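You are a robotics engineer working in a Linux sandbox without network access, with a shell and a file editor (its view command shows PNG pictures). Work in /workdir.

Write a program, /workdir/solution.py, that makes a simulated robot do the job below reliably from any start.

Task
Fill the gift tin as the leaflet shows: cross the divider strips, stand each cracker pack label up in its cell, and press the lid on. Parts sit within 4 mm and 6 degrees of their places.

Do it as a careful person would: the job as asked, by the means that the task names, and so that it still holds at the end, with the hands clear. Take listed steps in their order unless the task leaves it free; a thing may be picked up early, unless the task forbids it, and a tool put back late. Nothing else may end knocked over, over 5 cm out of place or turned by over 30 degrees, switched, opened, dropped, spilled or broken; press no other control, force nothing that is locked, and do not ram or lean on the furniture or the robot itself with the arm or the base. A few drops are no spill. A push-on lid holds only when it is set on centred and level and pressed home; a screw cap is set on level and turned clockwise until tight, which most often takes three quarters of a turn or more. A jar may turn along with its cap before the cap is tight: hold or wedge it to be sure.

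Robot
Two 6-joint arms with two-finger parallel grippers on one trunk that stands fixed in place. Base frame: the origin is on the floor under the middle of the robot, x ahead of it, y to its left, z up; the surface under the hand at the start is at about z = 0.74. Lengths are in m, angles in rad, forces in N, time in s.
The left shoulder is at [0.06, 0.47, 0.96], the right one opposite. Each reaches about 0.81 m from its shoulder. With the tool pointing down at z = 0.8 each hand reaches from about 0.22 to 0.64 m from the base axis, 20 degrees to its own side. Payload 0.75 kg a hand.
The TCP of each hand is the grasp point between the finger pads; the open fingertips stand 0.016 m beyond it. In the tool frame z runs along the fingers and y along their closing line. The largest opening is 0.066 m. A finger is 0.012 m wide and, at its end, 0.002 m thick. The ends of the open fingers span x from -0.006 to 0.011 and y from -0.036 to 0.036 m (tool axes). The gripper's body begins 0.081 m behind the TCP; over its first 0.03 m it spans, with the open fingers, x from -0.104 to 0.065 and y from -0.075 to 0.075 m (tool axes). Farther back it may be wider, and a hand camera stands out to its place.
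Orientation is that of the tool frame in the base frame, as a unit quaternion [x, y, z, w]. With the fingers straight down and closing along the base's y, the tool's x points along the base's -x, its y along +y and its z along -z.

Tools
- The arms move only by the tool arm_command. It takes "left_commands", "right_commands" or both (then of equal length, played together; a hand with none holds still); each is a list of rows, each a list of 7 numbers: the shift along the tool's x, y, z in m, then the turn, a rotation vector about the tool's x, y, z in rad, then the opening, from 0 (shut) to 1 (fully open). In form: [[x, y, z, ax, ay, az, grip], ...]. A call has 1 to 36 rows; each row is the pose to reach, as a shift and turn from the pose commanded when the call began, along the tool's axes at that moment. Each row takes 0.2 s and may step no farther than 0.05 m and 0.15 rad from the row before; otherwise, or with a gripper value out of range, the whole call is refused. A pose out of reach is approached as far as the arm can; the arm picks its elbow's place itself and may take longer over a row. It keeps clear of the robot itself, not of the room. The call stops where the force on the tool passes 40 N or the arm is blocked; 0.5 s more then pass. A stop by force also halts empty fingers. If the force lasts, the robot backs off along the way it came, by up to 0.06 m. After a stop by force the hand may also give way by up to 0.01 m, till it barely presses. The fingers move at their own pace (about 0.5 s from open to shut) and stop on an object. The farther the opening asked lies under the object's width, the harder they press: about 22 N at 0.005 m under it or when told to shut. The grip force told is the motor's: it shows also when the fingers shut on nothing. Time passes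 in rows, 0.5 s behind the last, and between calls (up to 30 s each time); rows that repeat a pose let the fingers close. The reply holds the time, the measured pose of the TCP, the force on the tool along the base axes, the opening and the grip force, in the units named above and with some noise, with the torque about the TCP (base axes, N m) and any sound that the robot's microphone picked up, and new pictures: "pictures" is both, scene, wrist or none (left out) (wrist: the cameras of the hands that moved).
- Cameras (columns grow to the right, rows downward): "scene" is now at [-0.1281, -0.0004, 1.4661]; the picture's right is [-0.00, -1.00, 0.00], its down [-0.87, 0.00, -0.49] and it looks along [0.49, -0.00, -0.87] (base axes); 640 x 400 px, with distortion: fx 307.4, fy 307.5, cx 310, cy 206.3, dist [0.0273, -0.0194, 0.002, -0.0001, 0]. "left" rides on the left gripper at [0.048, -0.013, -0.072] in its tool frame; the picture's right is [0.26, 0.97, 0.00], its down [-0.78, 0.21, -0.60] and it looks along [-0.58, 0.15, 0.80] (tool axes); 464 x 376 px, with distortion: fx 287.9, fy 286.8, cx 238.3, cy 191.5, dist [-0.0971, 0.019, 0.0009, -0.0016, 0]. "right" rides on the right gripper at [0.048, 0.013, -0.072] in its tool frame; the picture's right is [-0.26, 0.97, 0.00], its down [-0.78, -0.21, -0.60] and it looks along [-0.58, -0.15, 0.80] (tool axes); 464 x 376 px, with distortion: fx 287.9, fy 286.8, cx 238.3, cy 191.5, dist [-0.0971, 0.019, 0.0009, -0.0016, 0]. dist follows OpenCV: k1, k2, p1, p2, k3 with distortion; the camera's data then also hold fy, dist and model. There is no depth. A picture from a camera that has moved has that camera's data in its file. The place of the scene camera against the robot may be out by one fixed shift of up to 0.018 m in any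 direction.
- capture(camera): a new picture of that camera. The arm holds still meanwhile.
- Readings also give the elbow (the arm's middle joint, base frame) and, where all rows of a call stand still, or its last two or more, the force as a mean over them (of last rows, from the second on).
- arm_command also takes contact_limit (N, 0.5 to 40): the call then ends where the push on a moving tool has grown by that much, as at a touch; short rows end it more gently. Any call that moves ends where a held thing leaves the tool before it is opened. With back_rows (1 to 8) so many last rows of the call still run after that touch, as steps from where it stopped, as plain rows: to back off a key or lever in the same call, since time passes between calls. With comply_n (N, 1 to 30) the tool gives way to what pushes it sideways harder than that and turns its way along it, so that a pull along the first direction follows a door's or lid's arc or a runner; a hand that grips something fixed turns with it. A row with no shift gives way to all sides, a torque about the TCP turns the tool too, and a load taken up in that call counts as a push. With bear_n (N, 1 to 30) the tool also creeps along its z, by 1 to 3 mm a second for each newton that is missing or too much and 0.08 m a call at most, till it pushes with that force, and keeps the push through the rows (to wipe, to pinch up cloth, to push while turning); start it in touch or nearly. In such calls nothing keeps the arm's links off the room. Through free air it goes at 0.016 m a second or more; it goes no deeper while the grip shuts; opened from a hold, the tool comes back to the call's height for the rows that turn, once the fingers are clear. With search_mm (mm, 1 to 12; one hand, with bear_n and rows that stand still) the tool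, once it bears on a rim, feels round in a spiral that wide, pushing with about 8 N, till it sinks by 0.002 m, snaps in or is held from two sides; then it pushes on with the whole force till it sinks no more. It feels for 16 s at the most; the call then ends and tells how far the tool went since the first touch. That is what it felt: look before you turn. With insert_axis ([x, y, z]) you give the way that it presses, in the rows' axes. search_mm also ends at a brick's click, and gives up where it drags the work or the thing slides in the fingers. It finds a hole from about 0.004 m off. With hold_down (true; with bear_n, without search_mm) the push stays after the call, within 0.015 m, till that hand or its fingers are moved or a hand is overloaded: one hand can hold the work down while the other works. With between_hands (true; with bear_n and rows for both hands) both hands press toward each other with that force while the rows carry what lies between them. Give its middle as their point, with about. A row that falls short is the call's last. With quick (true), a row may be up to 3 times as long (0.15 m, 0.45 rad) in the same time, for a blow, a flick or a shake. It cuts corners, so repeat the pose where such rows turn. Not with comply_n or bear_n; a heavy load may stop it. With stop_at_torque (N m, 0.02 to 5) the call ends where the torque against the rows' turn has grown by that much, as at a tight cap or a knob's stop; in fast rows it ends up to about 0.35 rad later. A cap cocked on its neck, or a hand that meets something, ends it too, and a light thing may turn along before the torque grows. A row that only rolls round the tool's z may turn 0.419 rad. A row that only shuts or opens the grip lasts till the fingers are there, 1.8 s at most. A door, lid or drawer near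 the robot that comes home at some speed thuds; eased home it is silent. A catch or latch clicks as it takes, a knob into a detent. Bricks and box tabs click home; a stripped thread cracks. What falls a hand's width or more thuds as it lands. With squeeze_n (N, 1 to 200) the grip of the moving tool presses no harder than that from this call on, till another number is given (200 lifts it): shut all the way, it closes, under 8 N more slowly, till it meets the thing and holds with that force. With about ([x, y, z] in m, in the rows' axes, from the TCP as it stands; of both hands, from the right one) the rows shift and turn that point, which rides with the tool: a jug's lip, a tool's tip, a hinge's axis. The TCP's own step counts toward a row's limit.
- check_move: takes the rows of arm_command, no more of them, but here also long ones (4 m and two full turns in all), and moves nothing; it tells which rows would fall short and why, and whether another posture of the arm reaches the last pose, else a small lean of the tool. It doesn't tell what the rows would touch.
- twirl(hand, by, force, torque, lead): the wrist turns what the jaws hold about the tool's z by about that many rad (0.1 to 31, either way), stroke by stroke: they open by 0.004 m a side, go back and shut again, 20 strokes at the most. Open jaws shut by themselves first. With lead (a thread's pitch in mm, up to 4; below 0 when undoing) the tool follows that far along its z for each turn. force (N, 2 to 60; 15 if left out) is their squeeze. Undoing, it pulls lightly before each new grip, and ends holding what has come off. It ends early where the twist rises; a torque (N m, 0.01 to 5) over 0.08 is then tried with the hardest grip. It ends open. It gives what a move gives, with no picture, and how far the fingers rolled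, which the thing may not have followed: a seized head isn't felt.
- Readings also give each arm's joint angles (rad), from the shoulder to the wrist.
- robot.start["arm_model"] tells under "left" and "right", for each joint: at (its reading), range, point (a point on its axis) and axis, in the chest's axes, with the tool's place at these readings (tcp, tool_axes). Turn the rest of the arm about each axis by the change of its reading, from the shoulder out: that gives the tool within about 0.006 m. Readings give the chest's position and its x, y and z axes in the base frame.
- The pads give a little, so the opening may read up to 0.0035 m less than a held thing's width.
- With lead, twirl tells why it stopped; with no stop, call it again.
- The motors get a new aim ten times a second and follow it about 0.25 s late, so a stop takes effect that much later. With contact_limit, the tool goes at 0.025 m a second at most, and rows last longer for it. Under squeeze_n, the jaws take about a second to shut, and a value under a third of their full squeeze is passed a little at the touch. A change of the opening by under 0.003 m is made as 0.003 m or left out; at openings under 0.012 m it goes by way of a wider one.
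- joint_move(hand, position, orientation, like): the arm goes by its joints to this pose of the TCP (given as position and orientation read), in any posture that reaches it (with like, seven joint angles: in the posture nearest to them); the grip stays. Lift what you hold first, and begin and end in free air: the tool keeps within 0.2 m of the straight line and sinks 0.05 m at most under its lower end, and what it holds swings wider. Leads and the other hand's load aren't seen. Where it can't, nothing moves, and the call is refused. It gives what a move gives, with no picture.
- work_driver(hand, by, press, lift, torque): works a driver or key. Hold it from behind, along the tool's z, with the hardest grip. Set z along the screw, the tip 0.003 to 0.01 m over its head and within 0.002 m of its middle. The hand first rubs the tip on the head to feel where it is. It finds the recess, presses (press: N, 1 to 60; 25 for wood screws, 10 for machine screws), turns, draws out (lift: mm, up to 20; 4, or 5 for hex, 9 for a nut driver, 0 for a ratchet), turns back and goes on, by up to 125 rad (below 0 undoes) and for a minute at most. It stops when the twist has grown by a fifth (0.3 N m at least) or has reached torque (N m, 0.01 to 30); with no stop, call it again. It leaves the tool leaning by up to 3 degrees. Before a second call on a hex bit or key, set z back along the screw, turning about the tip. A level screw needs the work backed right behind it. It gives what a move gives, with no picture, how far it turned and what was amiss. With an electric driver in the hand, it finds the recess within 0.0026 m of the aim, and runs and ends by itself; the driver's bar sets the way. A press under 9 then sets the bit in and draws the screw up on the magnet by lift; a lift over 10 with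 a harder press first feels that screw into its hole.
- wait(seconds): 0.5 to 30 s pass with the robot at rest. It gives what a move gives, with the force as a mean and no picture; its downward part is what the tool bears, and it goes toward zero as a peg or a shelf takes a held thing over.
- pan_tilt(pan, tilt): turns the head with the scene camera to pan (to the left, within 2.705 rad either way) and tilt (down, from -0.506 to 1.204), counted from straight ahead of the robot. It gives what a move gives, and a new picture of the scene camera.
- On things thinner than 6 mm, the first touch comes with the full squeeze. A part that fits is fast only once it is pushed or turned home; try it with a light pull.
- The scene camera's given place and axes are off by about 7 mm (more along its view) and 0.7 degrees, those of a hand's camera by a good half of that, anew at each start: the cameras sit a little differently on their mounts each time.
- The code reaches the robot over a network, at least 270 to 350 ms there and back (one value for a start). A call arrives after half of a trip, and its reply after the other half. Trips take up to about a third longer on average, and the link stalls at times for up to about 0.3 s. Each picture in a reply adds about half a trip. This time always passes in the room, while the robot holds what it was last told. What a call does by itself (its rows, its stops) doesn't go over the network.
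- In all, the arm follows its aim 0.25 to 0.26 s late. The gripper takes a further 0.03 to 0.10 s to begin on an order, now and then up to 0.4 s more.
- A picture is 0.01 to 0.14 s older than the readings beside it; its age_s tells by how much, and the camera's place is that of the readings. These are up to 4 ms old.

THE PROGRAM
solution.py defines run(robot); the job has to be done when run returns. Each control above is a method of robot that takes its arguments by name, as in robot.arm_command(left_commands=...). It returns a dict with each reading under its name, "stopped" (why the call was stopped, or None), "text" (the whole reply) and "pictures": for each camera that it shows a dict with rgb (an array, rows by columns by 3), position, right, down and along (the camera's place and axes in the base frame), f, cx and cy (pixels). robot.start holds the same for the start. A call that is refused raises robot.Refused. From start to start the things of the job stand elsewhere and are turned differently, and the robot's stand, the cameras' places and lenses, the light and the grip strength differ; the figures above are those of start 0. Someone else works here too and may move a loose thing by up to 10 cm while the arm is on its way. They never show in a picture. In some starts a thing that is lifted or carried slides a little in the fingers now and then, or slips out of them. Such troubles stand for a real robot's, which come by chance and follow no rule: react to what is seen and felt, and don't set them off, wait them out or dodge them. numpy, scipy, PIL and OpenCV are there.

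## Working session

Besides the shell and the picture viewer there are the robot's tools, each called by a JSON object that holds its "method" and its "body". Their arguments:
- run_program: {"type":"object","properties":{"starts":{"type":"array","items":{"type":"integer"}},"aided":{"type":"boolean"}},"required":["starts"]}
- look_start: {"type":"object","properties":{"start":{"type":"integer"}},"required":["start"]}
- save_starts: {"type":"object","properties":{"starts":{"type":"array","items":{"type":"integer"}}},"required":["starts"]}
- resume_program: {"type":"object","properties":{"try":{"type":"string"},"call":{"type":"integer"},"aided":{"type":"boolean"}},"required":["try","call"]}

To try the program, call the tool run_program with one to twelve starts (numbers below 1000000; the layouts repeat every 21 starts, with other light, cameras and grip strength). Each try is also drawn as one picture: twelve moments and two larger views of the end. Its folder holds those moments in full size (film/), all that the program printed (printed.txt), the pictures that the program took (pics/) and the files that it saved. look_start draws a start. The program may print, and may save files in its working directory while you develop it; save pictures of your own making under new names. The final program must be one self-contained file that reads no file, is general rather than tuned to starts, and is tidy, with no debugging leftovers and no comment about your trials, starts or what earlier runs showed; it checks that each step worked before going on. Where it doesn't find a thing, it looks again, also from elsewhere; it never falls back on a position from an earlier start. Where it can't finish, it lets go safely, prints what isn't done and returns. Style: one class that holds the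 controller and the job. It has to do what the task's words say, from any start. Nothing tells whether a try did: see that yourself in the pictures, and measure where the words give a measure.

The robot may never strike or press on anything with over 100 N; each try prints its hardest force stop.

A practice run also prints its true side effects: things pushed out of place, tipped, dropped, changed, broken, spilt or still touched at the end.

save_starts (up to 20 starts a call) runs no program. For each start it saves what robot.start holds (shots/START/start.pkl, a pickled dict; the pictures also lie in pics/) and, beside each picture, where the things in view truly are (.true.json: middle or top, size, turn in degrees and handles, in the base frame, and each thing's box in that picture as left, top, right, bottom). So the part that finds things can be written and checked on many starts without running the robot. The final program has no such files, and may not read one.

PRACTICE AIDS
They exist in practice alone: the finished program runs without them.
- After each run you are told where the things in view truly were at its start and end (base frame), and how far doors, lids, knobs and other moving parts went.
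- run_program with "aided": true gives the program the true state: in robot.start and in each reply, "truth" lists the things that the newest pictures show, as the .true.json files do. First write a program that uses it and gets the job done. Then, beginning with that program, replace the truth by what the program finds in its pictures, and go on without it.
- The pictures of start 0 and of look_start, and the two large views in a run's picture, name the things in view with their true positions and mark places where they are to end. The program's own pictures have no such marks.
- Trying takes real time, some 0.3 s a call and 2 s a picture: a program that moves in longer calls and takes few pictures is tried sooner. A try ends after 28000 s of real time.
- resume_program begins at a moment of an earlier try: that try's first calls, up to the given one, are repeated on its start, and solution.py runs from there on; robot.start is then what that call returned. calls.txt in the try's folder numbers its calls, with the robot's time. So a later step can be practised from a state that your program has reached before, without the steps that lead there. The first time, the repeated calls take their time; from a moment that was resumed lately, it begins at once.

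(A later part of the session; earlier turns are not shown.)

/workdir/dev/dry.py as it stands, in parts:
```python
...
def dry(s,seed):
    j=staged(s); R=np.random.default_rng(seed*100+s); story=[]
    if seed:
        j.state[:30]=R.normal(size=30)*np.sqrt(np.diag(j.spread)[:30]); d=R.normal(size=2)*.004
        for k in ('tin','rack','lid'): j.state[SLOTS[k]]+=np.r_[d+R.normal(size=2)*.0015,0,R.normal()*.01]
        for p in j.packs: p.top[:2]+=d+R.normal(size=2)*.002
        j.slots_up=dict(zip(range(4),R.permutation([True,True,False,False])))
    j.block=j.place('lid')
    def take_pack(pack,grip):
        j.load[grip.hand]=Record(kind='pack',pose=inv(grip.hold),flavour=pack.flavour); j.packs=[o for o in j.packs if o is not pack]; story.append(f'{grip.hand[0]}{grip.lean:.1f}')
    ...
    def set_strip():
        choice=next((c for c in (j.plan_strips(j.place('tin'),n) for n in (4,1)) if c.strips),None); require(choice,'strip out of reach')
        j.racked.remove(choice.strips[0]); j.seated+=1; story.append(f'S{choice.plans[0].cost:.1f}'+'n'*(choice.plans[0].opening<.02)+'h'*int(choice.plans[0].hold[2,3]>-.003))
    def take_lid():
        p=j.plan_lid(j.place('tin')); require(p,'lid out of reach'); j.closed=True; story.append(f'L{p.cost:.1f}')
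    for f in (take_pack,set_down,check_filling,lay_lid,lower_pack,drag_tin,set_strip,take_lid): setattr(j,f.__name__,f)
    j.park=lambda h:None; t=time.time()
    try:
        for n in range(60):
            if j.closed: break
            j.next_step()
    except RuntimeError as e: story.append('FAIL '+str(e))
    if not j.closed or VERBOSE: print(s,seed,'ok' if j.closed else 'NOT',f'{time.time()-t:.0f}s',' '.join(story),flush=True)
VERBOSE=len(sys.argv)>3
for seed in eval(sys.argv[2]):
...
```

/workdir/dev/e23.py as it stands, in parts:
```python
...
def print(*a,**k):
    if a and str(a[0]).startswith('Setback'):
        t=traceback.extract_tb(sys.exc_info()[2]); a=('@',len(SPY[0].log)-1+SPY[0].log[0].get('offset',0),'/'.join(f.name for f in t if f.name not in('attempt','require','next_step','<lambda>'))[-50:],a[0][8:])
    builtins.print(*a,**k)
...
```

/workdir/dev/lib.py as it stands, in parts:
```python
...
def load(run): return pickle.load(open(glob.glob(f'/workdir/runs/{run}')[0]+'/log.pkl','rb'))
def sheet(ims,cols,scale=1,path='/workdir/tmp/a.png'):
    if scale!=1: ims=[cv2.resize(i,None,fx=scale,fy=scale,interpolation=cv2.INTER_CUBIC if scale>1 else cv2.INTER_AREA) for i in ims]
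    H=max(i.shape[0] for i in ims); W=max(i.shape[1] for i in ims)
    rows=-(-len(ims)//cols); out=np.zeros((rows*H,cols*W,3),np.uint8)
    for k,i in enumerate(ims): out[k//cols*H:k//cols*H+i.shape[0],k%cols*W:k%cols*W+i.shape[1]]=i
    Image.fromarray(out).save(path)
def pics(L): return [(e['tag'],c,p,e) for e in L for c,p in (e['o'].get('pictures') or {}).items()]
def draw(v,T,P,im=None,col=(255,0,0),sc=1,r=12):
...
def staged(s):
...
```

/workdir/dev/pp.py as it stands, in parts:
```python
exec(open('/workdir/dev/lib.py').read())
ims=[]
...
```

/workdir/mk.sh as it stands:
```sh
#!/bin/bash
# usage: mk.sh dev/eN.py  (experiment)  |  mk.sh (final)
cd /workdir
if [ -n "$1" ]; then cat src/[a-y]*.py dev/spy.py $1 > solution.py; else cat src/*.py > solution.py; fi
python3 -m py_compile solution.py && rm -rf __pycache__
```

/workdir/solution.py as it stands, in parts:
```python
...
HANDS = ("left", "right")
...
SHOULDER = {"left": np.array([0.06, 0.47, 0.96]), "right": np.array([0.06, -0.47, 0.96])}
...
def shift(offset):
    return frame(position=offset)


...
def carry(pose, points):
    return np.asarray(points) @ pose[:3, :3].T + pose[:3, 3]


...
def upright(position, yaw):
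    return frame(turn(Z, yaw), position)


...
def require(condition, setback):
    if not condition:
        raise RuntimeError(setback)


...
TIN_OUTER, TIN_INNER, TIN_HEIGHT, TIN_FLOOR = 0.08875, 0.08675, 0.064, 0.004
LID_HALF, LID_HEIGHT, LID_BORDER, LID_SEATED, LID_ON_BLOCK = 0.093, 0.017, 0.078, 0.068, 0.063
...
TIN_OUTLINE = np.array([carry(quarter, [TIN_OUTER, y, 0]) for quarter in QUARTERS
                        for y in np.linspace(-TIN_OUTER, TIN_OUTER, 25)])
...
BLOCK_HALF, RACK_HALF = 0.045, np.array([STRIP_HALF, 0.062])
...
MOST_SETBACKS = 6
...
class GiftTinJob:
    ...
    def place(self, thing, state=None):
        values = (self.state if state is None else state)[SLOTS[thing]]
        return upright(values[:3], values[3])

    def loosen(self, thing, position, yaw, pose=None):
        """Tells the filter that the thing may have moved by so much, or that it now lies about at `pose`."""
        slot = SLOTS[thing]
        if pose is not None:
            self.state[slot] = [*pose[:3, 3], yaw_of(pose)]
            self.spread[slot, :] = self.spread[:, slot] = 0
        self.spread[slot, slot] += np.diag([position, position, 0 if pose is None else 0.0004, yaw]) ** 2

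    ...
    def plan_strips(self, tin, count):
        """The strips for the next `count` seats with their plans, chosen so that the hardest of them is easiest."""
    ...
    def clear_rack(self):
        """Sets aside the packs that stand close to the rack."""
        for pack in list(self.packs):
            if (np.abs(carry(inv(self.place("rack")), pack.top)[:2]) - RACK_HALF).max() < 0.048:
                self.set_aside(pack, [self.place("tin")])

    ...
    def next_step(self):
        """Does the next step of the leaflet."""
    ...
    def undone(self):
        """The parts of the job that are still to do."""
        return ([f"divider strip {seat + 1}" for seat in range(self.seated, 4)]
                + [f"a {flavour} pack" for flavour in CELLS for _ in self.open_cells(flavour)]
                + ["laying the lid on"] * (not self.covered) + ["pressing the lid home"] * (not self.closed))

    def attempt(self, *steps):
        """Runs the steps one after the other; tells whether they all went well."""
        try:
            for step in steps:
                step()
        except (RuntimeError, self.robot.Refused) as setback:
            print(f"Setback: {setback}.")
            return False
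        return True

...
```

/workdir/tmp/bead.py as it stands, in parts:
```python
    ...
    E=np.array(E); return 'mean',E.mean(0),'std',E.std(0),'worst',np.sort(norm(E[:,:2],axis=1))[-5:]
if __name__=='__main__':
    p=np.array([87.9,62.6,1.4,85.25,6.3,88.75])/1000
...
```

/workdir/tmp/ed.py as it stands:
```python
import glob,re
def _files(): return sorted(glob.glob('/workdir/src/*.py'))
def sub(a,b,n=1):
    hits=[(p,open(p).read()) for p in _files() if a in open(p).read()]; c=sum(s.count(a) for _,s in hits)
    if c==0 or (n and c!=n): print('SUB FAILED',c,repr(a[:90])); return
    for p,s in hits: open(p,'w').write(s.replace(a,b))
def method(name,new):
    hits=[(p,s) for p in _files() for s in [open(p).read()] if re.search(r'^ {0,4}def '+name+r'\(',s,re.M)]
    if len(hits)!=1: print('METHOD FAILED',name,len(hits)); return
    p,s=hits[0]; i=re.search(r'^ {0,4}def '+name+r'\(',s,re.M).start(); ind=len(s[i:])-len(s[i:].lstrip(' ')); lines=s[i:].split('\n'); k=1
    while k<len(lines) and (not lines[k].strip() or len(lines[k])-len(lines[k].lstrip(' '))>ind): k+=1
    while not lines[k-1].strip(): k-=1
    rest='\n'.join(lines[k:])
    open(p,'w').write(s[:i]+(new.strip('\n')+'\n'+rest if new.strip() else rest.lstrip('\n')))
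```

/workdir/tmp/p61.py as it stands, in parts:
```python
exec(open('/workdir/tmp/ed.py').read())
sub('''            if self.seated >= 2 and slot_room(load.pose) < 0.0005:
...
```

```bash
cd /workdir; cat > tmp/q.py <<'E'
exec(open('/workdir/dev/lib.py').read())
L=load('050_start296')
for i in (4,238,245): print(i,[(t['name'][:3],t['centre'],t['tilt']) for t in L[i]['o']['truth'] if 'seaweed' in t['name']])
L=load('050_start301'); print([ (t['name'][:3],t['centre'],t['tilt']) for i in range(287,296) if 'scene' in (L[i]['o'].get('pictures') or {}) for t in L[i]['o']['truth'] if 'pack' in t['name']])
ims=[]
for s in range(21):
    r=[x for x in sorted(glob.glob('/workdir/runs/0[45]*_start*')) if int(x.split('start')[1])%21==s and glob.glob(x+'/pics/*_right.png')][-1]
    best=None
    for f in glob.glob(r+'/pics/*_scene.png')[:1]:
        f=sorted(glob.glob(r+'/pics/*_scene.png'))[-1]; im=np.array(Image.open(f).convert('RGB'))
        g=(im.min(2)>150)&(np.ptp(im.astype(int),axis=2)<25)
        best=im[25:145,150:480]
    im=cv2.resize(best,None,fx=1.9,fy=1.9,interpolation=cv2.INTER_CUBIC); cv2.putText(im,str(s),(4,20),0,.7,(255,0,0),2); ims.append(im)
sheet(ims,3)
E
python3 tmp/q.py
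```

```text
4 [('sea', [0.456, 0.184, 0.767], 0), ('sea', [0.311, 0.073, 0.767], 0), ('sea', [0.572, 0.182, 0.767], 0), ('sea', [0.643, 0.281, 0.767], 0)]
238 [('sea', [0.456, 0.184, 0.767], 0), ('sea', [0.278, 0.3, 0.767], 0), ('sea', [0.572, 0.182, 0.767], 0), ('sea', [0.298, -0.047, 0.771], 0)]
245 [('sea', [0.456, 0.184, 0.767], 0), ('sea', [0.278, 0.3, 0.767], 0), ('sea', [0.491, 0.237, 0.767], 0), ('sea', [0.298, -0.047, 0.771], 0)]
[('sea', [0.529, 0.152, 0.767], 0), ('soy', [0.324, 0.254, 0.767], 0), ('soy', [0.433, 0.24, 0.767], 0), ('soy', [0.558, 0.234, 0.767], 0), ('sea', [0.278, 0.18, 0.767], 0), ('shr', [0.293, 0.011, 0.771], 0), ('sea', [0.28, -0.177, 0.767], 0), ('sea', [0.571, 0.079, 0.767], 0), ('soy', [0.369, 0.39, 0.767], 0)]
```

View /workdir/tmp/a.png

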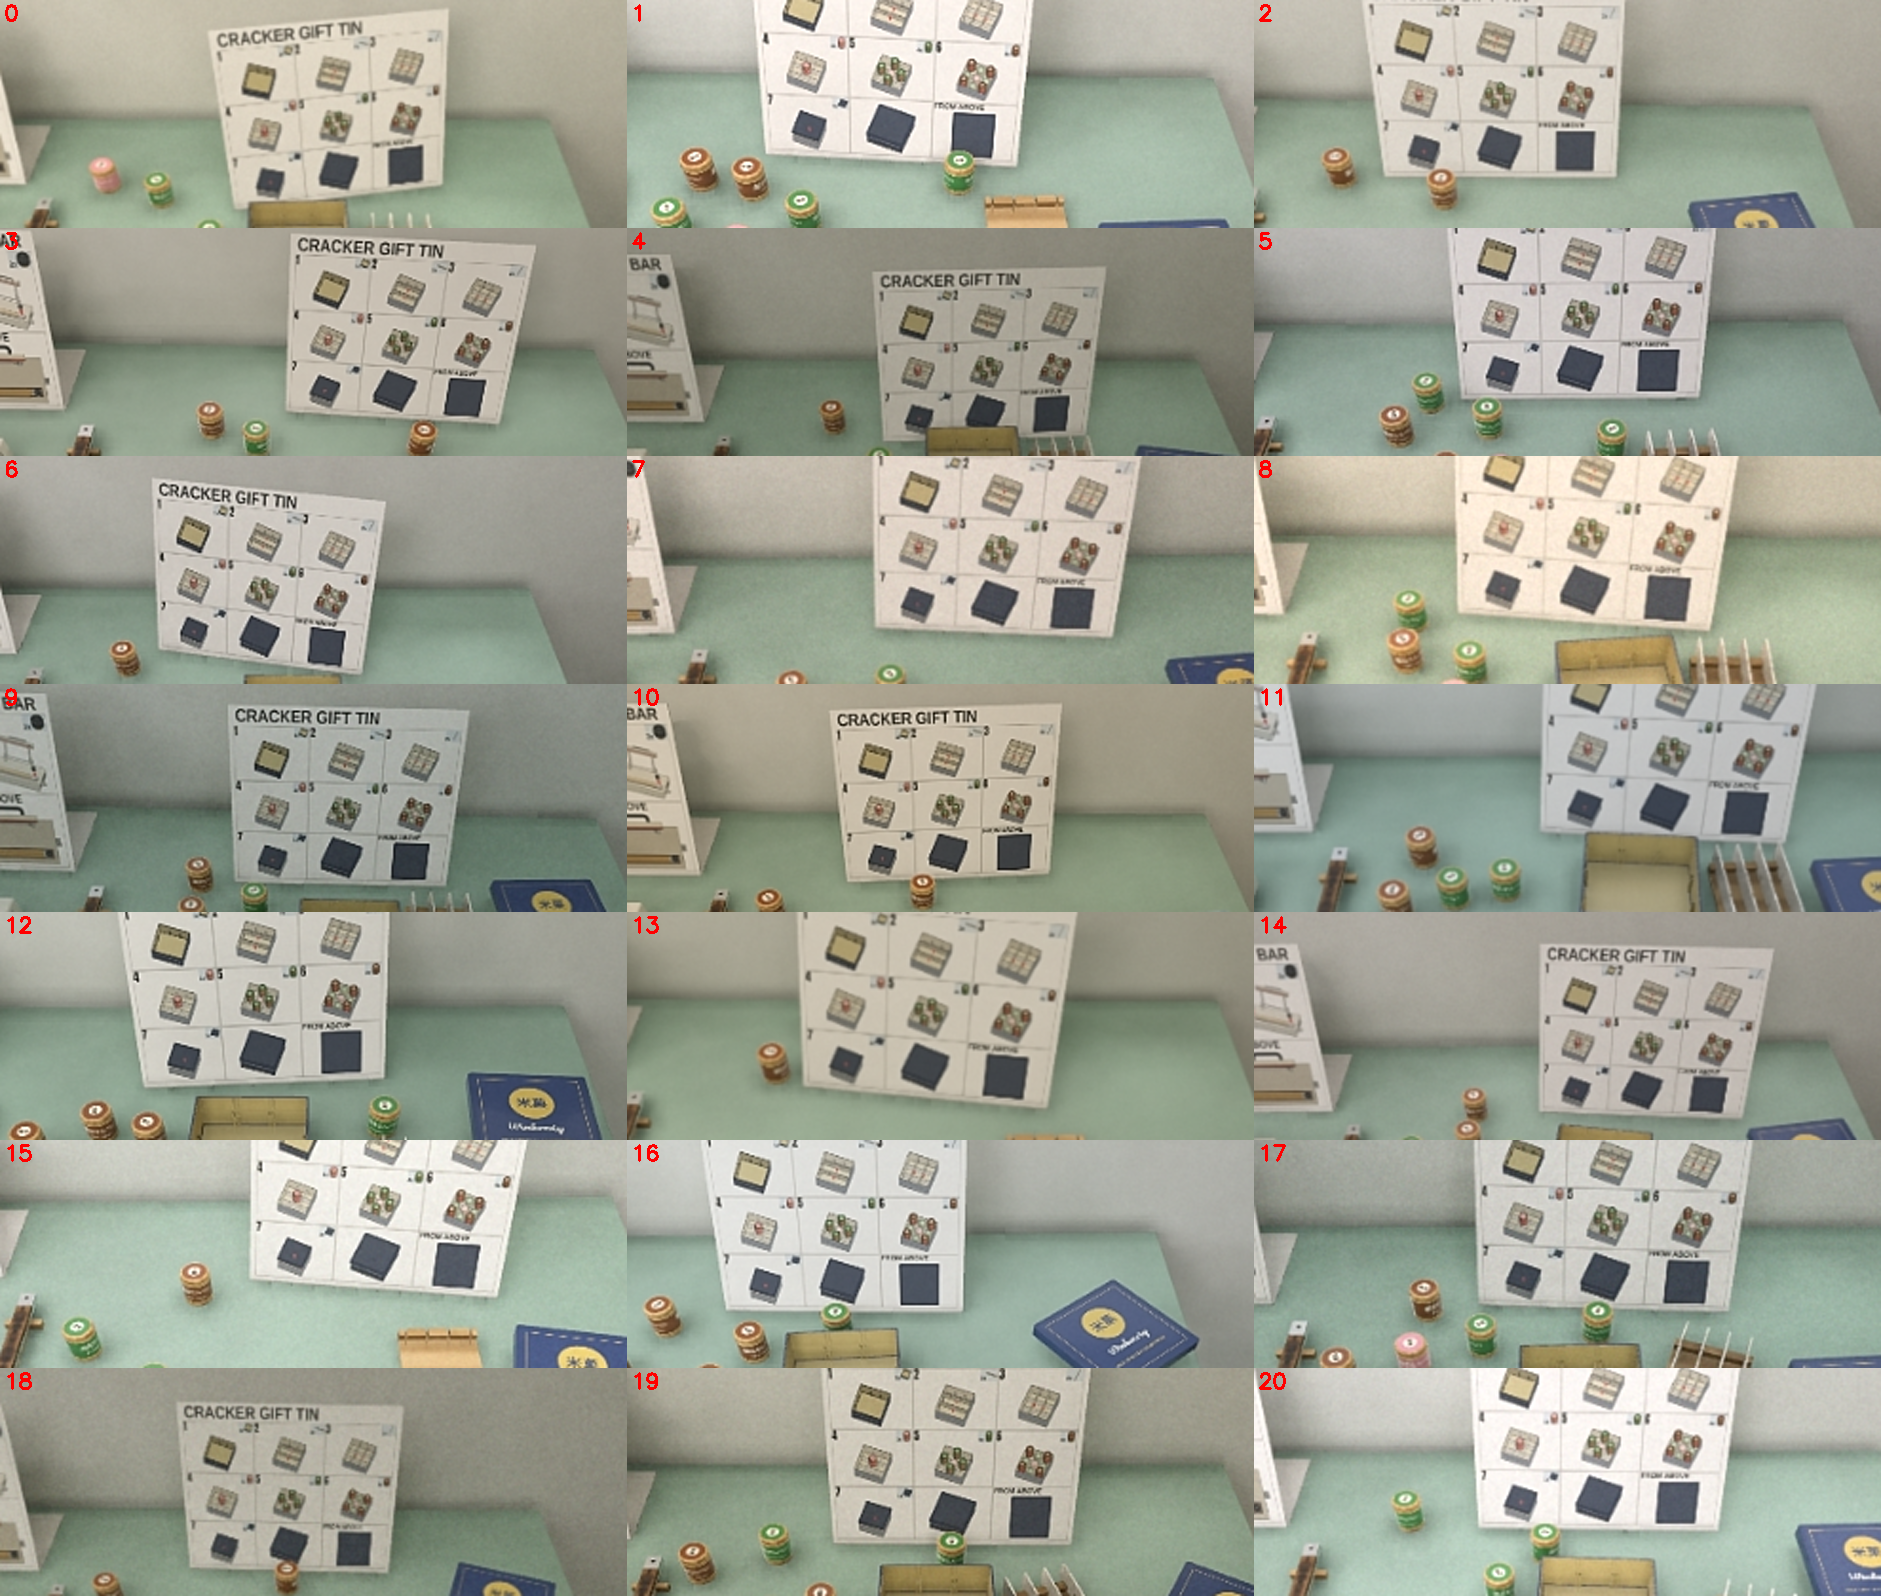

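```bash
cd /workdir; cat > tmp/p62.py <<'E'
exec(open('/workdir/tmp/ed.py').read())
sub("except (RuntimeError, self.robot.Refused) as setback:","except (RuntimeError, ValueError, self.robot.Refused) as setback:")
E
python3 tmp/p62.py; ./mk.sh; python3 dev/lint.py 120 v | tail -1; cp solution.py bak/final_051.py; cp -r src bak/src_051
cat > dev/synth.py <<'E'
# synth.py SEEDS: the planning alone on made-up layouts, with the job's own retries
src=open('/workdir/dev/dry.py').read().split('VERBOSE=len')[0]
src=src.replace("j=staged(s);","j=made_up(s,seed);")
src=src.replace("""        choice=next((c for c in (j.plan_strips(j.place('tin'),n) for n in (4,1)) if c.strips),None); require(choice,'strip out of reach')""",
"""        choice=next((c for c in (j.plan_strips(j.place('tin'),n) for n in (4,1)) if c.strips),None)
        if choice is None: j.clear_rack(); raise RuntimeError('strip out of reach')""")
src=src.replace("""            j.next_step()
""","""            left=len(j.undone())
            try: j.next_step()
            except RuntimeError as e:
                j.setbacks+=1; story.append('['+str(e)+']')
                if j.setbacks>=MOST_SETBACKS: raise
            if len(j.undone())<left: j.setbacks=0
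""").replace("if not j.closed or VERBOSE","if True")
exec(src)
def made_up(s,seed):
    j=staged(s); R=np.random.default_rng(seed); base={k:j.place(k) for k in ('tin','rack','lid')}; tops=np.array([p.top for p in j.packs])
    halves={'tin':np.array([TIN_OUTER]*2),'rack':RACK_HALF,'lid':np.array([LID_HALF]*2)}
    def gap(P,k,pts): return (np.abs(carry(inv(P[k]),pts)[...,:2])-halves[k]).max(-1).min()
    def rim(P,k): return carry(P[k],TIN_OUTLINE/TIN_OUTER*np.r_[halves[k],0])
    for _ in range(5000):
        P={k:shift([*R.uniform(-.04,.04,2),0])@b@upright((0,0,0),R.normal()*(.1 if k=='tin' else .17)) for k,b in base.items()}
        if min(gap(P,a,rim(P,b)) for a,b in permutations(P,2))>.008 and all(.375<P[k][0,3]<.61 for k in P): break
    else: P=base
    for k in P: j.loosen(k,.01,.04,P[k])
    placed=[]
    for p in j.packs:
        while True:
            t=np.array([R.uniform(.225,.75),R.uniform(-.26,max(.33,tops[:,1].max())),.794])
            if t[1]<0 and R.random()<.6: continue
            if min(norm((t-SHOULDER[h])[:2]) for h in HANDS)<.72 and all(gap(P,k,t)>.048 for k in P) and all(norm(t-o)>.08 for o in placed): break
        p.top=t; placed.append(t)
    return j
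if __name__=='__main__':
    for seed in eval(sys.argv[1]): dry(seed%21,seed)
E
nohup nice -n 19 python3 dev/synth.py "range(1,85)" > tmp/s1.txt 2>&1 &
sleep 45; cut -c1-200 tmp/s1.txt
```

```text
2213 lines; 0 long
1 1 ok 31s l0.0A l0.0A DRAGl0.0(295,10,0.0) S0.2 S0.1 S0.1 S0.3 l0.7A l0.0^2 l0.3^2 l0.0^2 r0.0^2 l0.0^2 l-0.6^10 l-0.1^14 l0.0^13 l0.1^15 L0.4
2 2 ok 12s l0.0A DRAGl0.0(295,10,-0.0) S0.1 S0.0 S0.2 S0.0 l0.0^2 l-0.6^2 l0.0^2 l0.0^2 l0.0^2 l-0.6^10 l-0.1^14 l0.0^13 l0.1^15 L0.5
```

{"method": "run_program", "body": {"starts": [420,421,422,423,424,425,426,427,428,429,430,440]}}

```text
start 420: the program ran to its end; ended at 1469 s after 498 calls; force stops 0; side effects: none; picture: runs/051_start420/film.png
truly, at the start (base frame, m): gift tin middle [0.523, 0.014, 0.772], turned -88.0 degrees; divider strip middle [0.521, -0.118, 0.765], turned -2.0 degrees; divider strip middle [0.52, -0.152, 0.765], turned -2.0 degrees; divider strip middle [0.519, -0.186, 0.765], turned -2.0 degrees; divider strip middle [0.518, -0.22, 0.765], turned -2.0 degrees; seaweed cracker pack middle [0.294, 0.079, 0.767], turned 13.0 degrees; soy cracker pack middle [0.354, 0.173, 0.767], turned 73.0 degrees; soy cracker pack middle [0.353, 0.442, 0.767], turned 82.0 degrees; soy cracker pack middle [0.378, 0.025, 0.767], turned -82.0 degrees; seaweed cracker pack middle [0.298, 0.286, 0.767], turned -118.0 degrees; shrimp cracker pack middle [0.72, 0.401, 0.767], turned 162.0 degrees; seaweed cracker pack middle [0.552, 0.174, 0.767], turned 128.0 degrees; seaweed cracker pack middle [0.678, 0.287, 0.767], turned 52.0 degrees; soy cracker pack middle [0.439, 0.199, 0.767], turned 114.0 degrees; tin lid middle [0.387, -0.365, 0.794], turned -115.0 degrees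; strip rack middle [0.519, -0.169, 0.749], turned -92.0 degrees
truly, at the end (base frame, m): gift tin middle [0.292, 0.004, 0.772], turned -91.0 degrees; tin lid middle [0.292, 0.004, 0.799], turned -91.0 degrees; lid block middle [0.387, -0.365, 0.77], turned -115.0 degrees; thumb nut middle [0.48, 0.662, 0.817], turned -90.0 degrees; scorched heating bar middle [0.53, 0.505, 0.758], turned 0.0 degrees; bar rest middle [0.53, 0.505, 0.746], turned 0.0 degrees; new heating bar middle [0.48, 0.78, 0.801], turned -90.0 degrees
The tin is filled and closed.

start 421: the program ran to its end; ended at 1608 s after 526 calls; force stops 0; side effects: none; picture: runs/051_start421/film.png
truly, at the start (base frame, m): gift tin middle [0.515, 0.04, 0.772], turned -89.0 degrees; divider strip middle [0.544, -0.11, 0.765], turned 2.0 degrees; divider strip middle [0.546, -0.144, 0.765], turned 2.0 degrees; divider strip middle [0.547, -0.178, 0.765], turned 2.0 degrees; divider strip middle [0.549, -0.212, 0.765], turned 2.0 degrees; seaweed cracker pack middle [0.653, -0.056, 0.767], turned 89.0 degrees; soy cracker pack middle [0.416, 0.275, 0.767], turned 15.0 degrees; soy cracker pack middle [0.634, 0.273, 0.767], turned 88.0 degrees; soy cracker pack middle [0.35, 0.149, 0.767], turned -107.0 degrees; seaweed cracker pack middle [0.546, 0.376, 0.767], turned -170.0 degrees; shrimp cracker pack middle [0.556, 0.292, 0.767], turned -139.0 degrees; seaweed cracker pack middle [0.564, 0.182, 0.767], turned -69.0 degrees; seaweed cracker pack middle [0.478, 0.193, 0.767], turned -167.0 degrees; soy cracker pack middle [0.654, 0.357, 0.767], turned -47.0 degrees; tin lid middle [0.427, -0.349, 0.794], turned -87.0 degrees; strip rack middle [0.546, -0.161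, 0.749], turned -88.0 degrees
truly, at the end (base frame, m): gift tin middle [0.296, 0.004, 0.772], turned -90.0 degrees; tin lid middle [0.296, 0.004, 0.799], turned -90.0 degrees; lid block middle [0.427, -0.349, 0.77], turned -87.0 degrees; thumb nut middle [0.48, 0.662, 0.817], turned -90.0 degrees; scorched heating bar middle [0.53, 0.505, 0.758], turned 0.0 degrees; bar rest middle [0.53, 0.505, 0.746], turned 0.0 degrees; new heating bar middle [0.48, 0.78, 0.801], turned -90.0 degrees
Setback: a shrimp pack isn't where it was.
Setback: the right arm was stopped.
The tin is filled and closed.

start 422: the program ran to its end; ended at 1395 s after 436 calls; force stops 8, the hardest at 40 N; side effects: tin nori is still touched; picture: runs/051_start422/film.png
truly, at the start (base frame, m): gift tin middle [0.484, 0.036, 0.772], turned -90.0 degrees; divider strip middle [0.502, -0.088, 0.765], turned 2.0 degrees; divider strip middle [0.503, -0.122, 0.765], turned 2.0 degrees; divider strip middle [0.504, -0.156, 0.765], turned 2.0 degrees; divider strip middle [0.505, -0.19, 0.765], turned 2.0 degrees; seaweed cracker pack middle [0.456, 0.184, 0.767], turned -112.0 degrees; soy cracker pack middle [0.708, 0.363, 0.767], turned 105.0 degrees; soy cracker pack middle [0.472, 0.326, 0.767], turned 49.0 degrees; soy cracker pack middle [0.658, 0.177, 0.767], turned -7.0 degrees; seaweed cracker pack middle [0.311, 0.073, 0.767], turned -180.0 degrees; shrimp cracker pack middle [0.609, 0.356, 0.767], turned 104.0 degrees; seaweed cracker pack middle [0.572, 0.182, 0.767], turned -167.0 degrees; seaweed cracker pack middle [0.643, 0.281, 0.767], turned -175.0 degrees; soy cracker pack middle [0.365, 0.238, 0.767], turned 138.0 degrees; tin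 lid middle [0.517, -0.341, 0.794], turned -82.0 degrees; strip rack middle [0.503, -0.139, 0.749], turned -88.0 degrees
truly, at the end (base frame, m): gift tin middle [0.294, 0.008, 0.772], turned -90.0 degrees; divider strip middle [0.264, 0.008, 0.761], turned -90.0 degrees; divider strip middle [0.323, 0.008, 0.761], turned 90.0 degrees; divider strip middle [0.294, -0.021, 0.761], turned 0.0 degrees; divider strip middle [0.294, 0.038, 0.761], turned 0.0 degrees; seaweed cracker pack middle [0.371, 0.38, 0.767], turned 21.0 degrees; soy cracker pack middle [0.708, 0.363, 0.767], turned 105.0 degrees; soy cracker pack middle [0.472, 0.326, 0.767], turned 49.0 degrees; soy cracker pack middle [0.658, 0.177, 0.767], turned -7.0 degrees; seaweed cracker pack middle [0.352, 0.008, 0.771], turned -1.0 degrees; shrimp cracker pack middle [0.294, 0.007, 0.771], turned 56.0 degrees; seaweed cracker pack middle [0.236, 0.009, 0.771], turned 79.0 degrees; seaweed cracker pack middle [0.293, -0.05, 0.771], turned 121.0 degrees; soy cracker pack middle [0.365, 0.238, 0.767], turned 138.0 degrees; tin lid middle [0.517, -0.341, 0.794], turned -82.0 degrees; scorched heating bar middle [0.53, 0.505, 0.758], turned 0.0 degrees
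Setback: the right hand missed the wall.
Setback: the left arm was stopped.
Setback: the left arm was stopped.
Setback: the pack isn't seen in the hand.
Setback: the left arm was stopped.
Setback: the left arm was stopped.
Setback: the left arm was stopped.
Setback: the left arm was stopped.
Setback: the left arm was stopped.
Setback: the left arm was stopped.
Setback: the left arm was stopped.
Setback: the left arm was stopped.
Not done: a seaweed pack, a soy pack, a soy pack, a soy pack, a soy pack, laying the lid on, pressing the lid home.

start 423: the program ran to its end; ended at 1859 s after 591 calls; force stops 0; side effects: none; picture: runs/051_start423/film.png
truly, at the start (base frame, m): gift tin middle [0.51, -0.07, 0.772], turned -90.0 degrees; divider strip middle [0.427, -0.237, 0.765], turned -1.0 degrees; divider strip middle [0.427, -0.271, 0.765], turned -1.0 degrees; divider strip middle [0.426, -0.305, 0.765], turned -1.0 degrees; divider strip middle [0.425, -0.339, 0.765], turned -1.0 degrees; seaweed cracker pack middle [0.478, 0.191, 0.767], turned -2.0 degrees; soy cracker pack middle [0.409, 0.274, 0.767], turned -112.0 degrees; soy cracker pack middle [0.335, -0.027, 0.767], turned 130.0 degrees; soy cracker pack middle [0.626, -0.221, 0.767], turned -98.0 degrees; seaweed cracker pack middle [0.378, 0.131, 0.767], turned 151.0 degrees; shrimp cracker pack middle [0.748, 0.263, 0.767], turned -170.0 degrees; seaweed cracker pack middle [0.625, 0.085, 0.767], turned -106.0 degrees; seaweed cracker pack middle [0.578, 0.208, 0.767], turned 135.0 degrees; soy cracker pack middle [0.672, 0.173, 0.767], turned 175.0 degrees; tin lid middle [0.426, -0.494, 0.794], turned -69.0 degrees; strip rack middle [0.426, -0.288, 0.749],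 turned -91.0 degrees
truly, at the end (base frame, m): gift tin middle [0.291, 0.01, 0.772], turned -91.0 degrees; tin lid middle [0.291, 0.01, 0.799], turned 89.0 degrees; thumb nut middle [0.48, 0.562, 0.817], turned -90.0 degrees; lid block middle [0.426, -0.494, 0.77], turned -69.0 degrees; new heating bar middle [0.48, 0.68, 0.801], turned -90.0 degrees; strip rack middle [0.426, -0.288, 0.749], turned -91.0 degrees; scorched heating bar middle [0.53, 0.405, 0.758], turned 0.0 degrees; bar rest middle [0.53, 0.405, 0.746], turned 0.0 degrees; press bar middle [0.599, 0.68, 0.908], turned to 100.0 degrees (shut 0.0, open 100.0)
truly, parts that move: press bar turns from 0 (shut) to 100 (open) degrees: 100 at the start, 100 to 100 on the way, 100 at the end
Setback: a shrimp pack isn't where it was.
Setback: not all packs can be seen in their cells.
Setback: not all packs can be seen in their cells.
Setback: the right arm was stopped.
The tin is filled and closed.

start 424: the program ran to its end; ended at 2171 s after 633 calls; force stops 4, the hardest at 40 N; side effects: none; picture: runs/051_start424/film.png
truly, at the start (base frame, m): gift tin middle [0.555, -0.091, 0.772], turned -89.0 degrees; divider strip middle [0.557, -0.22, 0.765], turned 1.0 degrees; divider strip middle [0.558, -0.254, 0.765], turned 1.0 degrees; divider strip middle [0.559, -0.288, 0.765], turned 1.0 degrees; divider strip middle [0.56, -0.322, 0.765], turned 1.0 degrees; seaweed cracker pack middle [0.224, -0.001, 0.767], turned -74.0 degrees; soy cracker pack middle [0.272, 0.289, 0.767], turned -143.0 degrees; soy cracker pack middle [0.414, 0.092, 0.767], turned -52.0 degrees; soy cracker pack middle [0.496, 0.074, 0.767], turned -12.0 degrees; seaweed cracker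 pack middle [0.375, 0.182, 0.767], turned -163.0 degrees; shrimp cracker pack middle [0.524, 0.313, 0.767], turned 69.0 degrees; seaweed cracker pack middle [0.576, 0.088, 0.767], turned 153.0 degrees; seaweed cracker pack middle [0.533, 0.195, 0.767], turned 176.0 degrees; soy cracker pack middle [0.711, 0.193, 0.767], turned -9.0 degrees; tin lid middle [0.488, -0.478, 0.794], turned -100.0 degrees; strip rack middle [0.558, -0.271, 0.749], turned -89.0 degrees
truly, at the end (base frame, m): gift tin middle [0.303, 0.011, 0.772], turned -91.0 degrees; divider strip middle [0.274, 0.011, 0.761], turned 89.0 degrees; divider strip middle [0.331, 0.01, 0.761], turned 89.0 degrees; divider strip middle [0.302, -0.018, 0.761], turned -1.0 degrees; divider strip middle [0.303, 0.04, 0.761], turned -1.0 degrees; seaweed cracker pack middle [0.303, 0.069, 0.771], turned 119.0 degrees; soy cracker pack middle [0.272, 0.289, 0.767], turned -143.0 degrees; soy cracker pack middle [0.284, 0.207, 0.767], turned 78.0 degrees; soy cracker pack middle [0.358, 0.414, 0.765], turned -88.0 degrees; seaweed cracker pack middle [0.244, 0.013, 0.771], turned 51.0 degrees; shrimp cracker pack middle [0.302, 0.011, 0.771], turned 12.0 degrees; seaweed cracker pack middle [0.301, -0.048, 0.771], turned 91.0 degrees; seaweed cracker pack middle [0.36, 0.01, 0.771], turned 176.0 degrees; soy cracker pack middle [0.711, 0.193, 0.767], turned -9.0 degrees; tin lid middle [0.488, -0.478, 0.794], turned -100.0 degrees; thumb nut middle [0.48, 0.562, 0.817], turned -90.0 degrees
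truly, parts that move: press bar turns from 0 (shut) to 100 (open) degrees: 100 at the start, 100 to 100 on the way, 100 at the end
Setback: a soy pack isn't where it was.
Setback: a fallen soy pack can't be taken.
Setback: the left arm was stopped.
Setback: the left arm was stopped.
Setback: a fallen soy pack can't be taken.
Setback: the left arm was stopped.
Setback: the left arm was stopped.
Not done: a soy pack, a soy pack, a soy pack, a soy pack, laying the lid on, pressing the lid home.

start 425: the program ran to its end; ended at 1362 s after 440 calls; force stops 0; side effects: none; picture: runs/051_start425/film.png
truly, at the start (base frame, m): gift tin middle [0.378, -0.005, 0.772], turned -93.0 degrees; divider strip middle [0.52, -0.135, 0.765], turned 4.0 degrees; divider strip middle [0.522, -0.169, 0.765], turned 4.0 degrees; divider strip middle [0.524, -0.203, 0.765], turned 4.0 degrees; divider strip middle [0.526, -0.237, 0.765], turned 4.0 degrees; seaweed cracker pack middle [0.597, -0.071, 0.767], turned -61.0 degrees; soy cracker pack middle [0.527, 0.188, 0.767], turned 48.0 degrees; soy cracker pack middle [0.34, 0.201, 0.767], turned 139.0 degrees; soy cracker pack middle [0.433, 0.182, 0.767], turned 23.0 degrees; seaweed cracker pack middle [0.386, 0.294, 0.767], turned -110.0 degrees; shrimp cracker pack middle [0.52, 0.103, 0.767], turned 107.0 degrees; seaweed cracker pack middle [0.712, 0.239, 0.767], turned 156.0 degrees; seaweed cracker pack middle [0.648, 0.132, 0.767], turned -179.0 degrees; soy cracker pack middle [0.631, 0.282, 0.767], turned 13.0 degrees; tin lid middle [0.392, -0.387, 0.794], turned -61.0 degrees; scorched heating bar middle [0.53, 0.505, 0.758], turned 0.0 degrees
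truly, at the end (base frame, m): gift tin middle [0.296, 0.009, 0.772], turned -90.0 degrees; tin lid middle [0.296, 0.009, 0.799], turned -90.0 degrees; lid block middle [0.392, -0.387, 0.77], turned -61.0 degrees; thumb nut middle [0.48, 0.662, 0.817], turned -90.0 degrees; scorched heating bar middle [0.53, 0.505, 0.758], turned 0.0 degrees; bar rest middle [0.53, 0.505, 0.746], turned 0.0 degrees; new heating bar middle [0.48, 0.78, 0.801], turned -90.0 degrees
The tin is filled and closed.

start 426: the program ran to its end; ended at 1358 s after 440 calls; force stops 0; side effects: none; picture: runs/051_start426/film.png
truly, at the start (base frame, m): gift tin middle [0.509, 0.008, 0.772], turned -91.0 degrees; divider strip middle [0.406, -0.123, 0.765], turned 8.0 degrees; divider strip middle [0.411, -0.156, 0.765], turned 8.0 degrees; divider strip middle [0.415, -0.19, 0.765], turned 8.0 degrees; divider strip middle [0.42, -0.224, 0.765], turned 8.0 degrees; seaweed cracker pack middle [0.442, 0.277, 0.767], turned -76.0 degrees; soy cracker pack middle [0.681, 0.337, 0.767], turned 6.0 degrees; soy cracker pack middle [0.438, 0.197, 0.767], turned 74.0 degrees; soy cracker pack middle [0.534, 0.159, 0.767], turned 44.0 degrees; seaweed cracker pack middle [0.546, 0.389, 0.767], turned 71.0 degrees; shrimp cracker pack middle [0.459, 0.399, 0.767], turned -131.0 degrees; seaweed cracker pack middle [0.301, -0.016, 0.767], turned 11.0 degrees; seaweed cracker pack middle [0.551, 0.3, 0.767], turned 176.0 degrees; soy cracker pack middle [0.231, 0.293, 0.767], turned -10.0 degrees; tin lid middle [0.437, -0.368, 0.794], turned -102.0 degrees; strip rack middle [0.413, -0.173, 0.749], turned -82.0 degrees
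truly, at the end (base frame, m): gift tin middle [0.295, 0.002, 0.772], turned -90.0 degrees; tin lid middle [0.295, 0.002, 0.799], turned -90.0 degrees; lid block middle [0.437, -0.368, 0.77], turned -102.0 degrees; thumb nut middle [0.48, 0.662, 0.817], turned -90.0 degrees; scorched heating bar middle [0.53, 0.505, 0.758], turned 0.0 degrees; bar rest middle [0.53, 0.505, 0.746], turned 0.0 degrees; new heating bar middle [0.48, 0.78, 0.801], turned -90.0 degrees; strip rack middle [0.413, -0.173, 0.749], turned -82.0 degrees
The tin is filled and closed.

start 427: the program ran to its end; ended at 1505 s after 500 calls; force stops 0; side effects: none; picture: runs/051_start427/film.png
truly, at the start (base frame, m): gift tin middle [0.564, -0.071, 0.772], turned -14.0 degrees; divider strip middle [0.499, -0.209, 0.765], turned -1.0 degrees; divider strip middle [0.499, -0.243, 0.765], turned -1.0 degrees; divider strip middle [0.499, -0.277, 0.765], turned -1.0 degrees; divider strip middle [0.498, -0.311, 0.765], turned -1.0 degrees; seaweed cracker pack middle [0.529, 0.152, 0.767], turned 14.0 degrees; soy cracker pack middle [0.324, 0.254, 0.767], turned 67.0 degrees; soy cracker pack middle [0.433, 0.24, 0.767], turned 179.0 degrees; soy cracker pack middle [0.558, 0.234, 0.767], turned -159.0 degrees; seaweed cracker pack middle [0.418, 0.094, 0.767], turned -63.0 degrees; shrimp cracker pack middle [0.432, 0.321, 0.767], turned -93.0 degrees; seaweed cracker pack middle [0.36, -0.1, 0.767], turned 146.0 degrees; seaweed cracker pack middle [0.671, 0.252, 0.767], turned 54.0 degrees; soy cracker pack middle [0.391, 0.011, 0.767], turned 149.0 degrees; tin lid middle [0.507, -0.459, 0.794], turned -84.0 degrees; strip rack middle [0.499, -0.26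, 0.749], turned -91.0 degrees
truly, at the end (base frame, m): gift tin middle [0.295, 0.01, 0.772], turned -1.0 degrees; tin lid middle [0.295, 0.01, 0.8], turned -1.0 degrees; thumb nut middle [0.48, 0.562, 0.817], turned -90.0 degrees; lid block middle [0.507, -0.459, 0.77], turned -84.0 degrees; new heating bar middle [0.48, 0.68, 0.801], turned -90.0 degrees; scorched heating bar middle [0.53, 0.405, 0.758], turned 0.0 degrees; bar rest middle [0.53, 0.405, 0.746], turned 0.0 degrees; press bar middle [0.599, 0.68, 0.908], turned to 100.0 degrees (shut 0.0, open 100.0); strip rack middle [0.499, -0.26, 0.749], turned -91.0 degrees
truly, parts that move: press bar turns from 0 (shut) to 100 (open) degrees: 100 at the start, 100 to 100 on the way, 100 at the end
Setback: a seaweed pack isn't where it was.
The tin is filled and closed.

start 428: the program ran to its end; ended at 1377 s after 462 calls; force stops 0; side effects: none; picture: runs/051_start428/film.png
truly, at the start (base frame, m): gift tin middle [0.518, -0.082, 0.772], turned -85.0 degrees; divider strip middle [0.548, -0.207, 0.765], turned -2.0 degrees; divider strip middle [0.547, -0.241, 0.765], turned -2.0 degrees; divider strip middle [0.546, -0.275, 0.765], turned -2.0 degrees; divider strip middle [0.544, -0.309, 0.765], turned -2.0 degrees; seaweed cracker pack middle [0.458, 0.262, 0.767], turned 169.0 degrees; soy cracker pack middle [0.358, 0.161, 0.767], turned 128.0 degrees; soy cracker pack middle [0.292, 0.279, 0.767], turned 122.0 degrees; soy cracker pack middle [0.359, 0.03, 0.767], turned 116.0 degrees; seaweed cracker pack middle [0.473, 0.065, 0.767], turned 91.0 degrees; shrimp cracker pack middle [0.508, 0.159, 0.767], turned 144.0 degrees; seaweed cracker pack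 middle [0.589, 0.143, 0.767], turned -2.0 degrees; seaweed cracker pack middle [0.703, 0.25, 0.767], turned -22.0 degrees; soy cracker pack middle [0.613, 0.247, 0.767], turned -143.0 degrees; tin lid middle [0.403, -0.434, 0.794], turned -94.0 degrees; strip rack middle [0.546, -0.258, 0.749], turned -92.0 degrees
truly, at the end (base frame, m): gift tin middle [0.304, 0.007, 0.772], turned -91.0 degrees; tin lid middle [0.304, 0.007, 0.799], turned -91.0 degrees; lid block middle [0.403, -0.434, 0.77], turned -94.0 degrees; thumb nut middle [0.48, 0.562, 0.817], turned -90.0 degrees; new heating bar middle [0.48, 0.68, 0.801], turned -90.0 degrees; scorched heating bar middle [0.53, 0.405, 0.758], turned 0.0 degrees; bar rest middle [0.53, 0.405, 0.746], turned 0.0 degrees; press bar middle [0.599, 0.68, 0.908], turned to 100.0 degrees (shut 0.0, open 100.0); strip rack middle [0.546, -0.26, 0.749], turned -92.0 degrees
truly, parts that move: press bar turns from 0 (shut) to 100 (open) degrees: 100 at the start, 100 to 100 on the way, 100 at the end
The tin is filled and closed.

start 429: the program ran to its end; ended at 1460 s after 489 calls; force stops 0; side effects: none; picture: runs/051_start429/film.png
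truly, at the start (base frame, m): gift tin middle [0.51, -0.07, 0.772], turned -90.0 degrees; divider strip middle [0.564, -0.191, 0.765], turned -1.0 degrees; divider strip middle [0.563, -0.225, 0.765], turned -1.0 degrees; divider strip middle [0.563, -0.259, 0.765], turned -1.0 degrees; divider strip middle [0.562, -0.293, 0.765], turned -1.0 degrees; seaweed cracker pack middle [0.366, -0.255, 0.767], turned -13.0 degrees; soy cracker pack middle [0.331, 0.167, 0.767], turned 52.0 degrees; soy cracker pack middle [0.694, 0.215, 0.767], turned 43.0 degrees; soy cracker pack middle [0.294, 0.008, 0.767], turned -77.0 degrees; seaweed cracker pack middle [0.374, 0.077, 0.767], turned -8.0 degrees; shrimp cracker pack middle [0.452, 0.261, 0.767], turned -138.0 degrees; seaweed cracker pack middle [0.626, 0.104, 0.767], turned 125.0 degrees; seaweed cracker pack middle [0.545, 0.099, 0.767], turned 174.0 degrees; soy cracker pack middle [0.585, 0.214, 0.767], turned -178.0 degrees; tin lid middle [0.571, -0.433, 0.794], turned -87.0 degrees; strip rack middle [0.563, -0.242, 0.749], turned -91.0 degrees
truly, at the end (base frame, m): gift tin middle [0.3, 0.007, 0.772], turned -91.0 degrees; tin lid middle [0.3, 0.007, 0.799], turned -1.0 degrees; thumb nut middle [0.48, 0.562, 0.817], turned -90.0 degrees; new heating bar middle [0.48, 0.68, 0.801], turned -90.0 degrees; scorched heating bar middle [0.53, 0.405, 0.758], turned 0.0 degrees; bar rest middle [0.53, 0.405, 0.746], turned 0.0 degrees; lid block middle [0.571, -0.433, 0.77], turned -87.0 degrees; press bar middle [0.599, 0.68, 0.908], turned to 100.0 degrees (shut 0.0, open 100.0)
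truly, parts that move: press bar turns from 0 (shut) to 100 (open) degrees: 100 at the start, 100 to 100 on the way, 100 at the end
The tin is filled and closed.

start 430: the program ran to its end; ended at 1589 s after 541 calls; force stops 0; side effects: none; picture: runs/051_start430/film.png
truly, at the start (base frame, m): gift tin middle [0.497, -0.066, 0.772], turned -87.0 degrees; divider strip middle [0.395, -0.199, 0.765], turned 8.0 degrees; divider strip middle [0.4, -0.233, 0.765], turned 8.0 degrees; divider strip middle [0.405, -0.266, 0.765], turned 8.0 degrees; divider strip middle [0.41, -0.3, 0.765], turned 8.0 degrees; seaweed cracker pack middle [0.336, -0.018, 0.767], turned -15.0 degrees; soy cracker pack middle [0.357, 0.07, 0.767], turned -106.0 degrees; soy cracker pack middle [0.606, 0.299, 0.767], turned 42.0 degrees; soy cracker pack middle [0.395, 0.164, 0.767], turned 10.0 degrees; seaweed cracker pack middle [0.542, 0.094, 0.767], turned -104.0 degrees; shrimp cracker pack middle [0.308, 0.185, 0.767], turned 3.0 degrees; seaweed cracker pack middle [0.411, 0.286, 0.767], turned 71.0 degrees; seaweed cracker pack middle [0.495, 0.282, 0.767], turned -128.0 degrees; soy cracker pack middle [0.652, 0.01, 0.767], turned -167.0 degrees; tin lid middle [0.461, -0.465, 0.794], turned -82.0 degrees; scorched heating bar middle [0.53, 0.405, 0.758], turned 0.0 degrees
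truly, at the end (base frame, m): gift tin middle [0.293, 0.001, 0.772], turned -100.0 degrees; tin lid middle [0.294, 0.001, 0.8], turned -10.0 degrees; thumb nut middle [0.48, 0.562, 0.817], turned -90.0 degrees; lid block middle [0.461, -0.465, 0.77], turned -82.0 degrees; new heating bar middle [0.48, 0.68, 0.801], turned -90.0 degrees; scorched heating bar middle [0.53, 0.405, 0.758], turned 0.0 degrees; bar rest middle [0.53, 0.405, 0.746], turned 0.0 degrees; strip rack middle [0.403, -0.249, 0.749], turned -82.0 degrees; press bar middle [0.599, 0.68, 0.908], turned to 100.0 degrees (shut 0.0, open 100.0)
truly, parts that move: press bar turns from 0 (shut) to 100 (open) degrees: 100 at the start, 100 to 100 on the way, 100 at the end
The tin is filled and closed.

start 440: the program ran to its end; ended at 1611 s after 530 calls; force stops 0; side effects: none; picture: runs/051_start440/film.png
truly, at the start (base frame, m): gift tin middle [0.496, -0.065, 0.772], turned 88.0 degrees; divider strip middle [0.48, -0.249, 0.765], turned -18.0 degrees; divider strip middle [0.469, -0.282, 0.765], turned -18.0 degrees; divider strip middle [0.459, -0.314, 0.765], turned -18.0 degrees; divider strip middle [0.449, -0.347, 0.765], turned -18.0 degrees; seaweed cracker pack middle [0.653, 0.014, 0.767], turned 80.0 degrees; soy cracker pack middle [0.339, -0.023, 0.767], turned -77.0 degrees; soy cracker pack middle [0.299, 0.106, 0.767], turned 37.0 degrees; soy cracker pack middle [0.333, -0.211, 0.767], turned 86.0 degrees; seaweed cracker pack middle [0.47, 0.088, 0.767], turned 158.0 degrees; shrimp cracker pack middle [0.425, 0.194, 0.767], turned 175.0 degrees; seaweed cracker pack middle [0.736, 0.253, 0.767], turned 162.0 degrees; seaweed cracker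 pack middle [0.562, 0.085, 0.767], turned -136.0 degrees; soy cracker pack middle [0.475, 0.327, 0.767], turned 105.0 degrees; tin lid middle [0.569, -0.49, 0.794], turned -89.0 degrees; scorched heating bar middle [0.53, 0.405, 0.758], turned 0.0 degrees
truly, at the end (base frame, m): gift tin middle [0.298, 0.01, 0.772], turned 89.0 degrees; tin lid middle [0.298, 0.01, 0.799], turned -1.0 degrees; thumb nut middle [0.48, 0.562, 0.817], turned -90.0 degrees; new heating bar middle [0.48, 0.68, 0.801], turned -90.0 degrees; scorched heating bar middle [0.53, 0.405, 0.758], turned 0.0 degrees; strip rack middle [0.464, -0.298, 0.749], turned -108.0 degrees; bar rest middle [0.53, 0.405, 0.746], turned 0.0 degrees; lid block middle [0.569, -0.49, 0.77], turned -89.0 degrees; press bar middle [0.599, 0.68, 0.908], turned to 100.0 degrees (shut 0.0, open 100.0)
truly, parts that move: press bar turns from 0 (shut) to 100 (open) degrees: 100 at the start, 100 to 100 on the way, 100 at the end
The tin is filled and closed.
```

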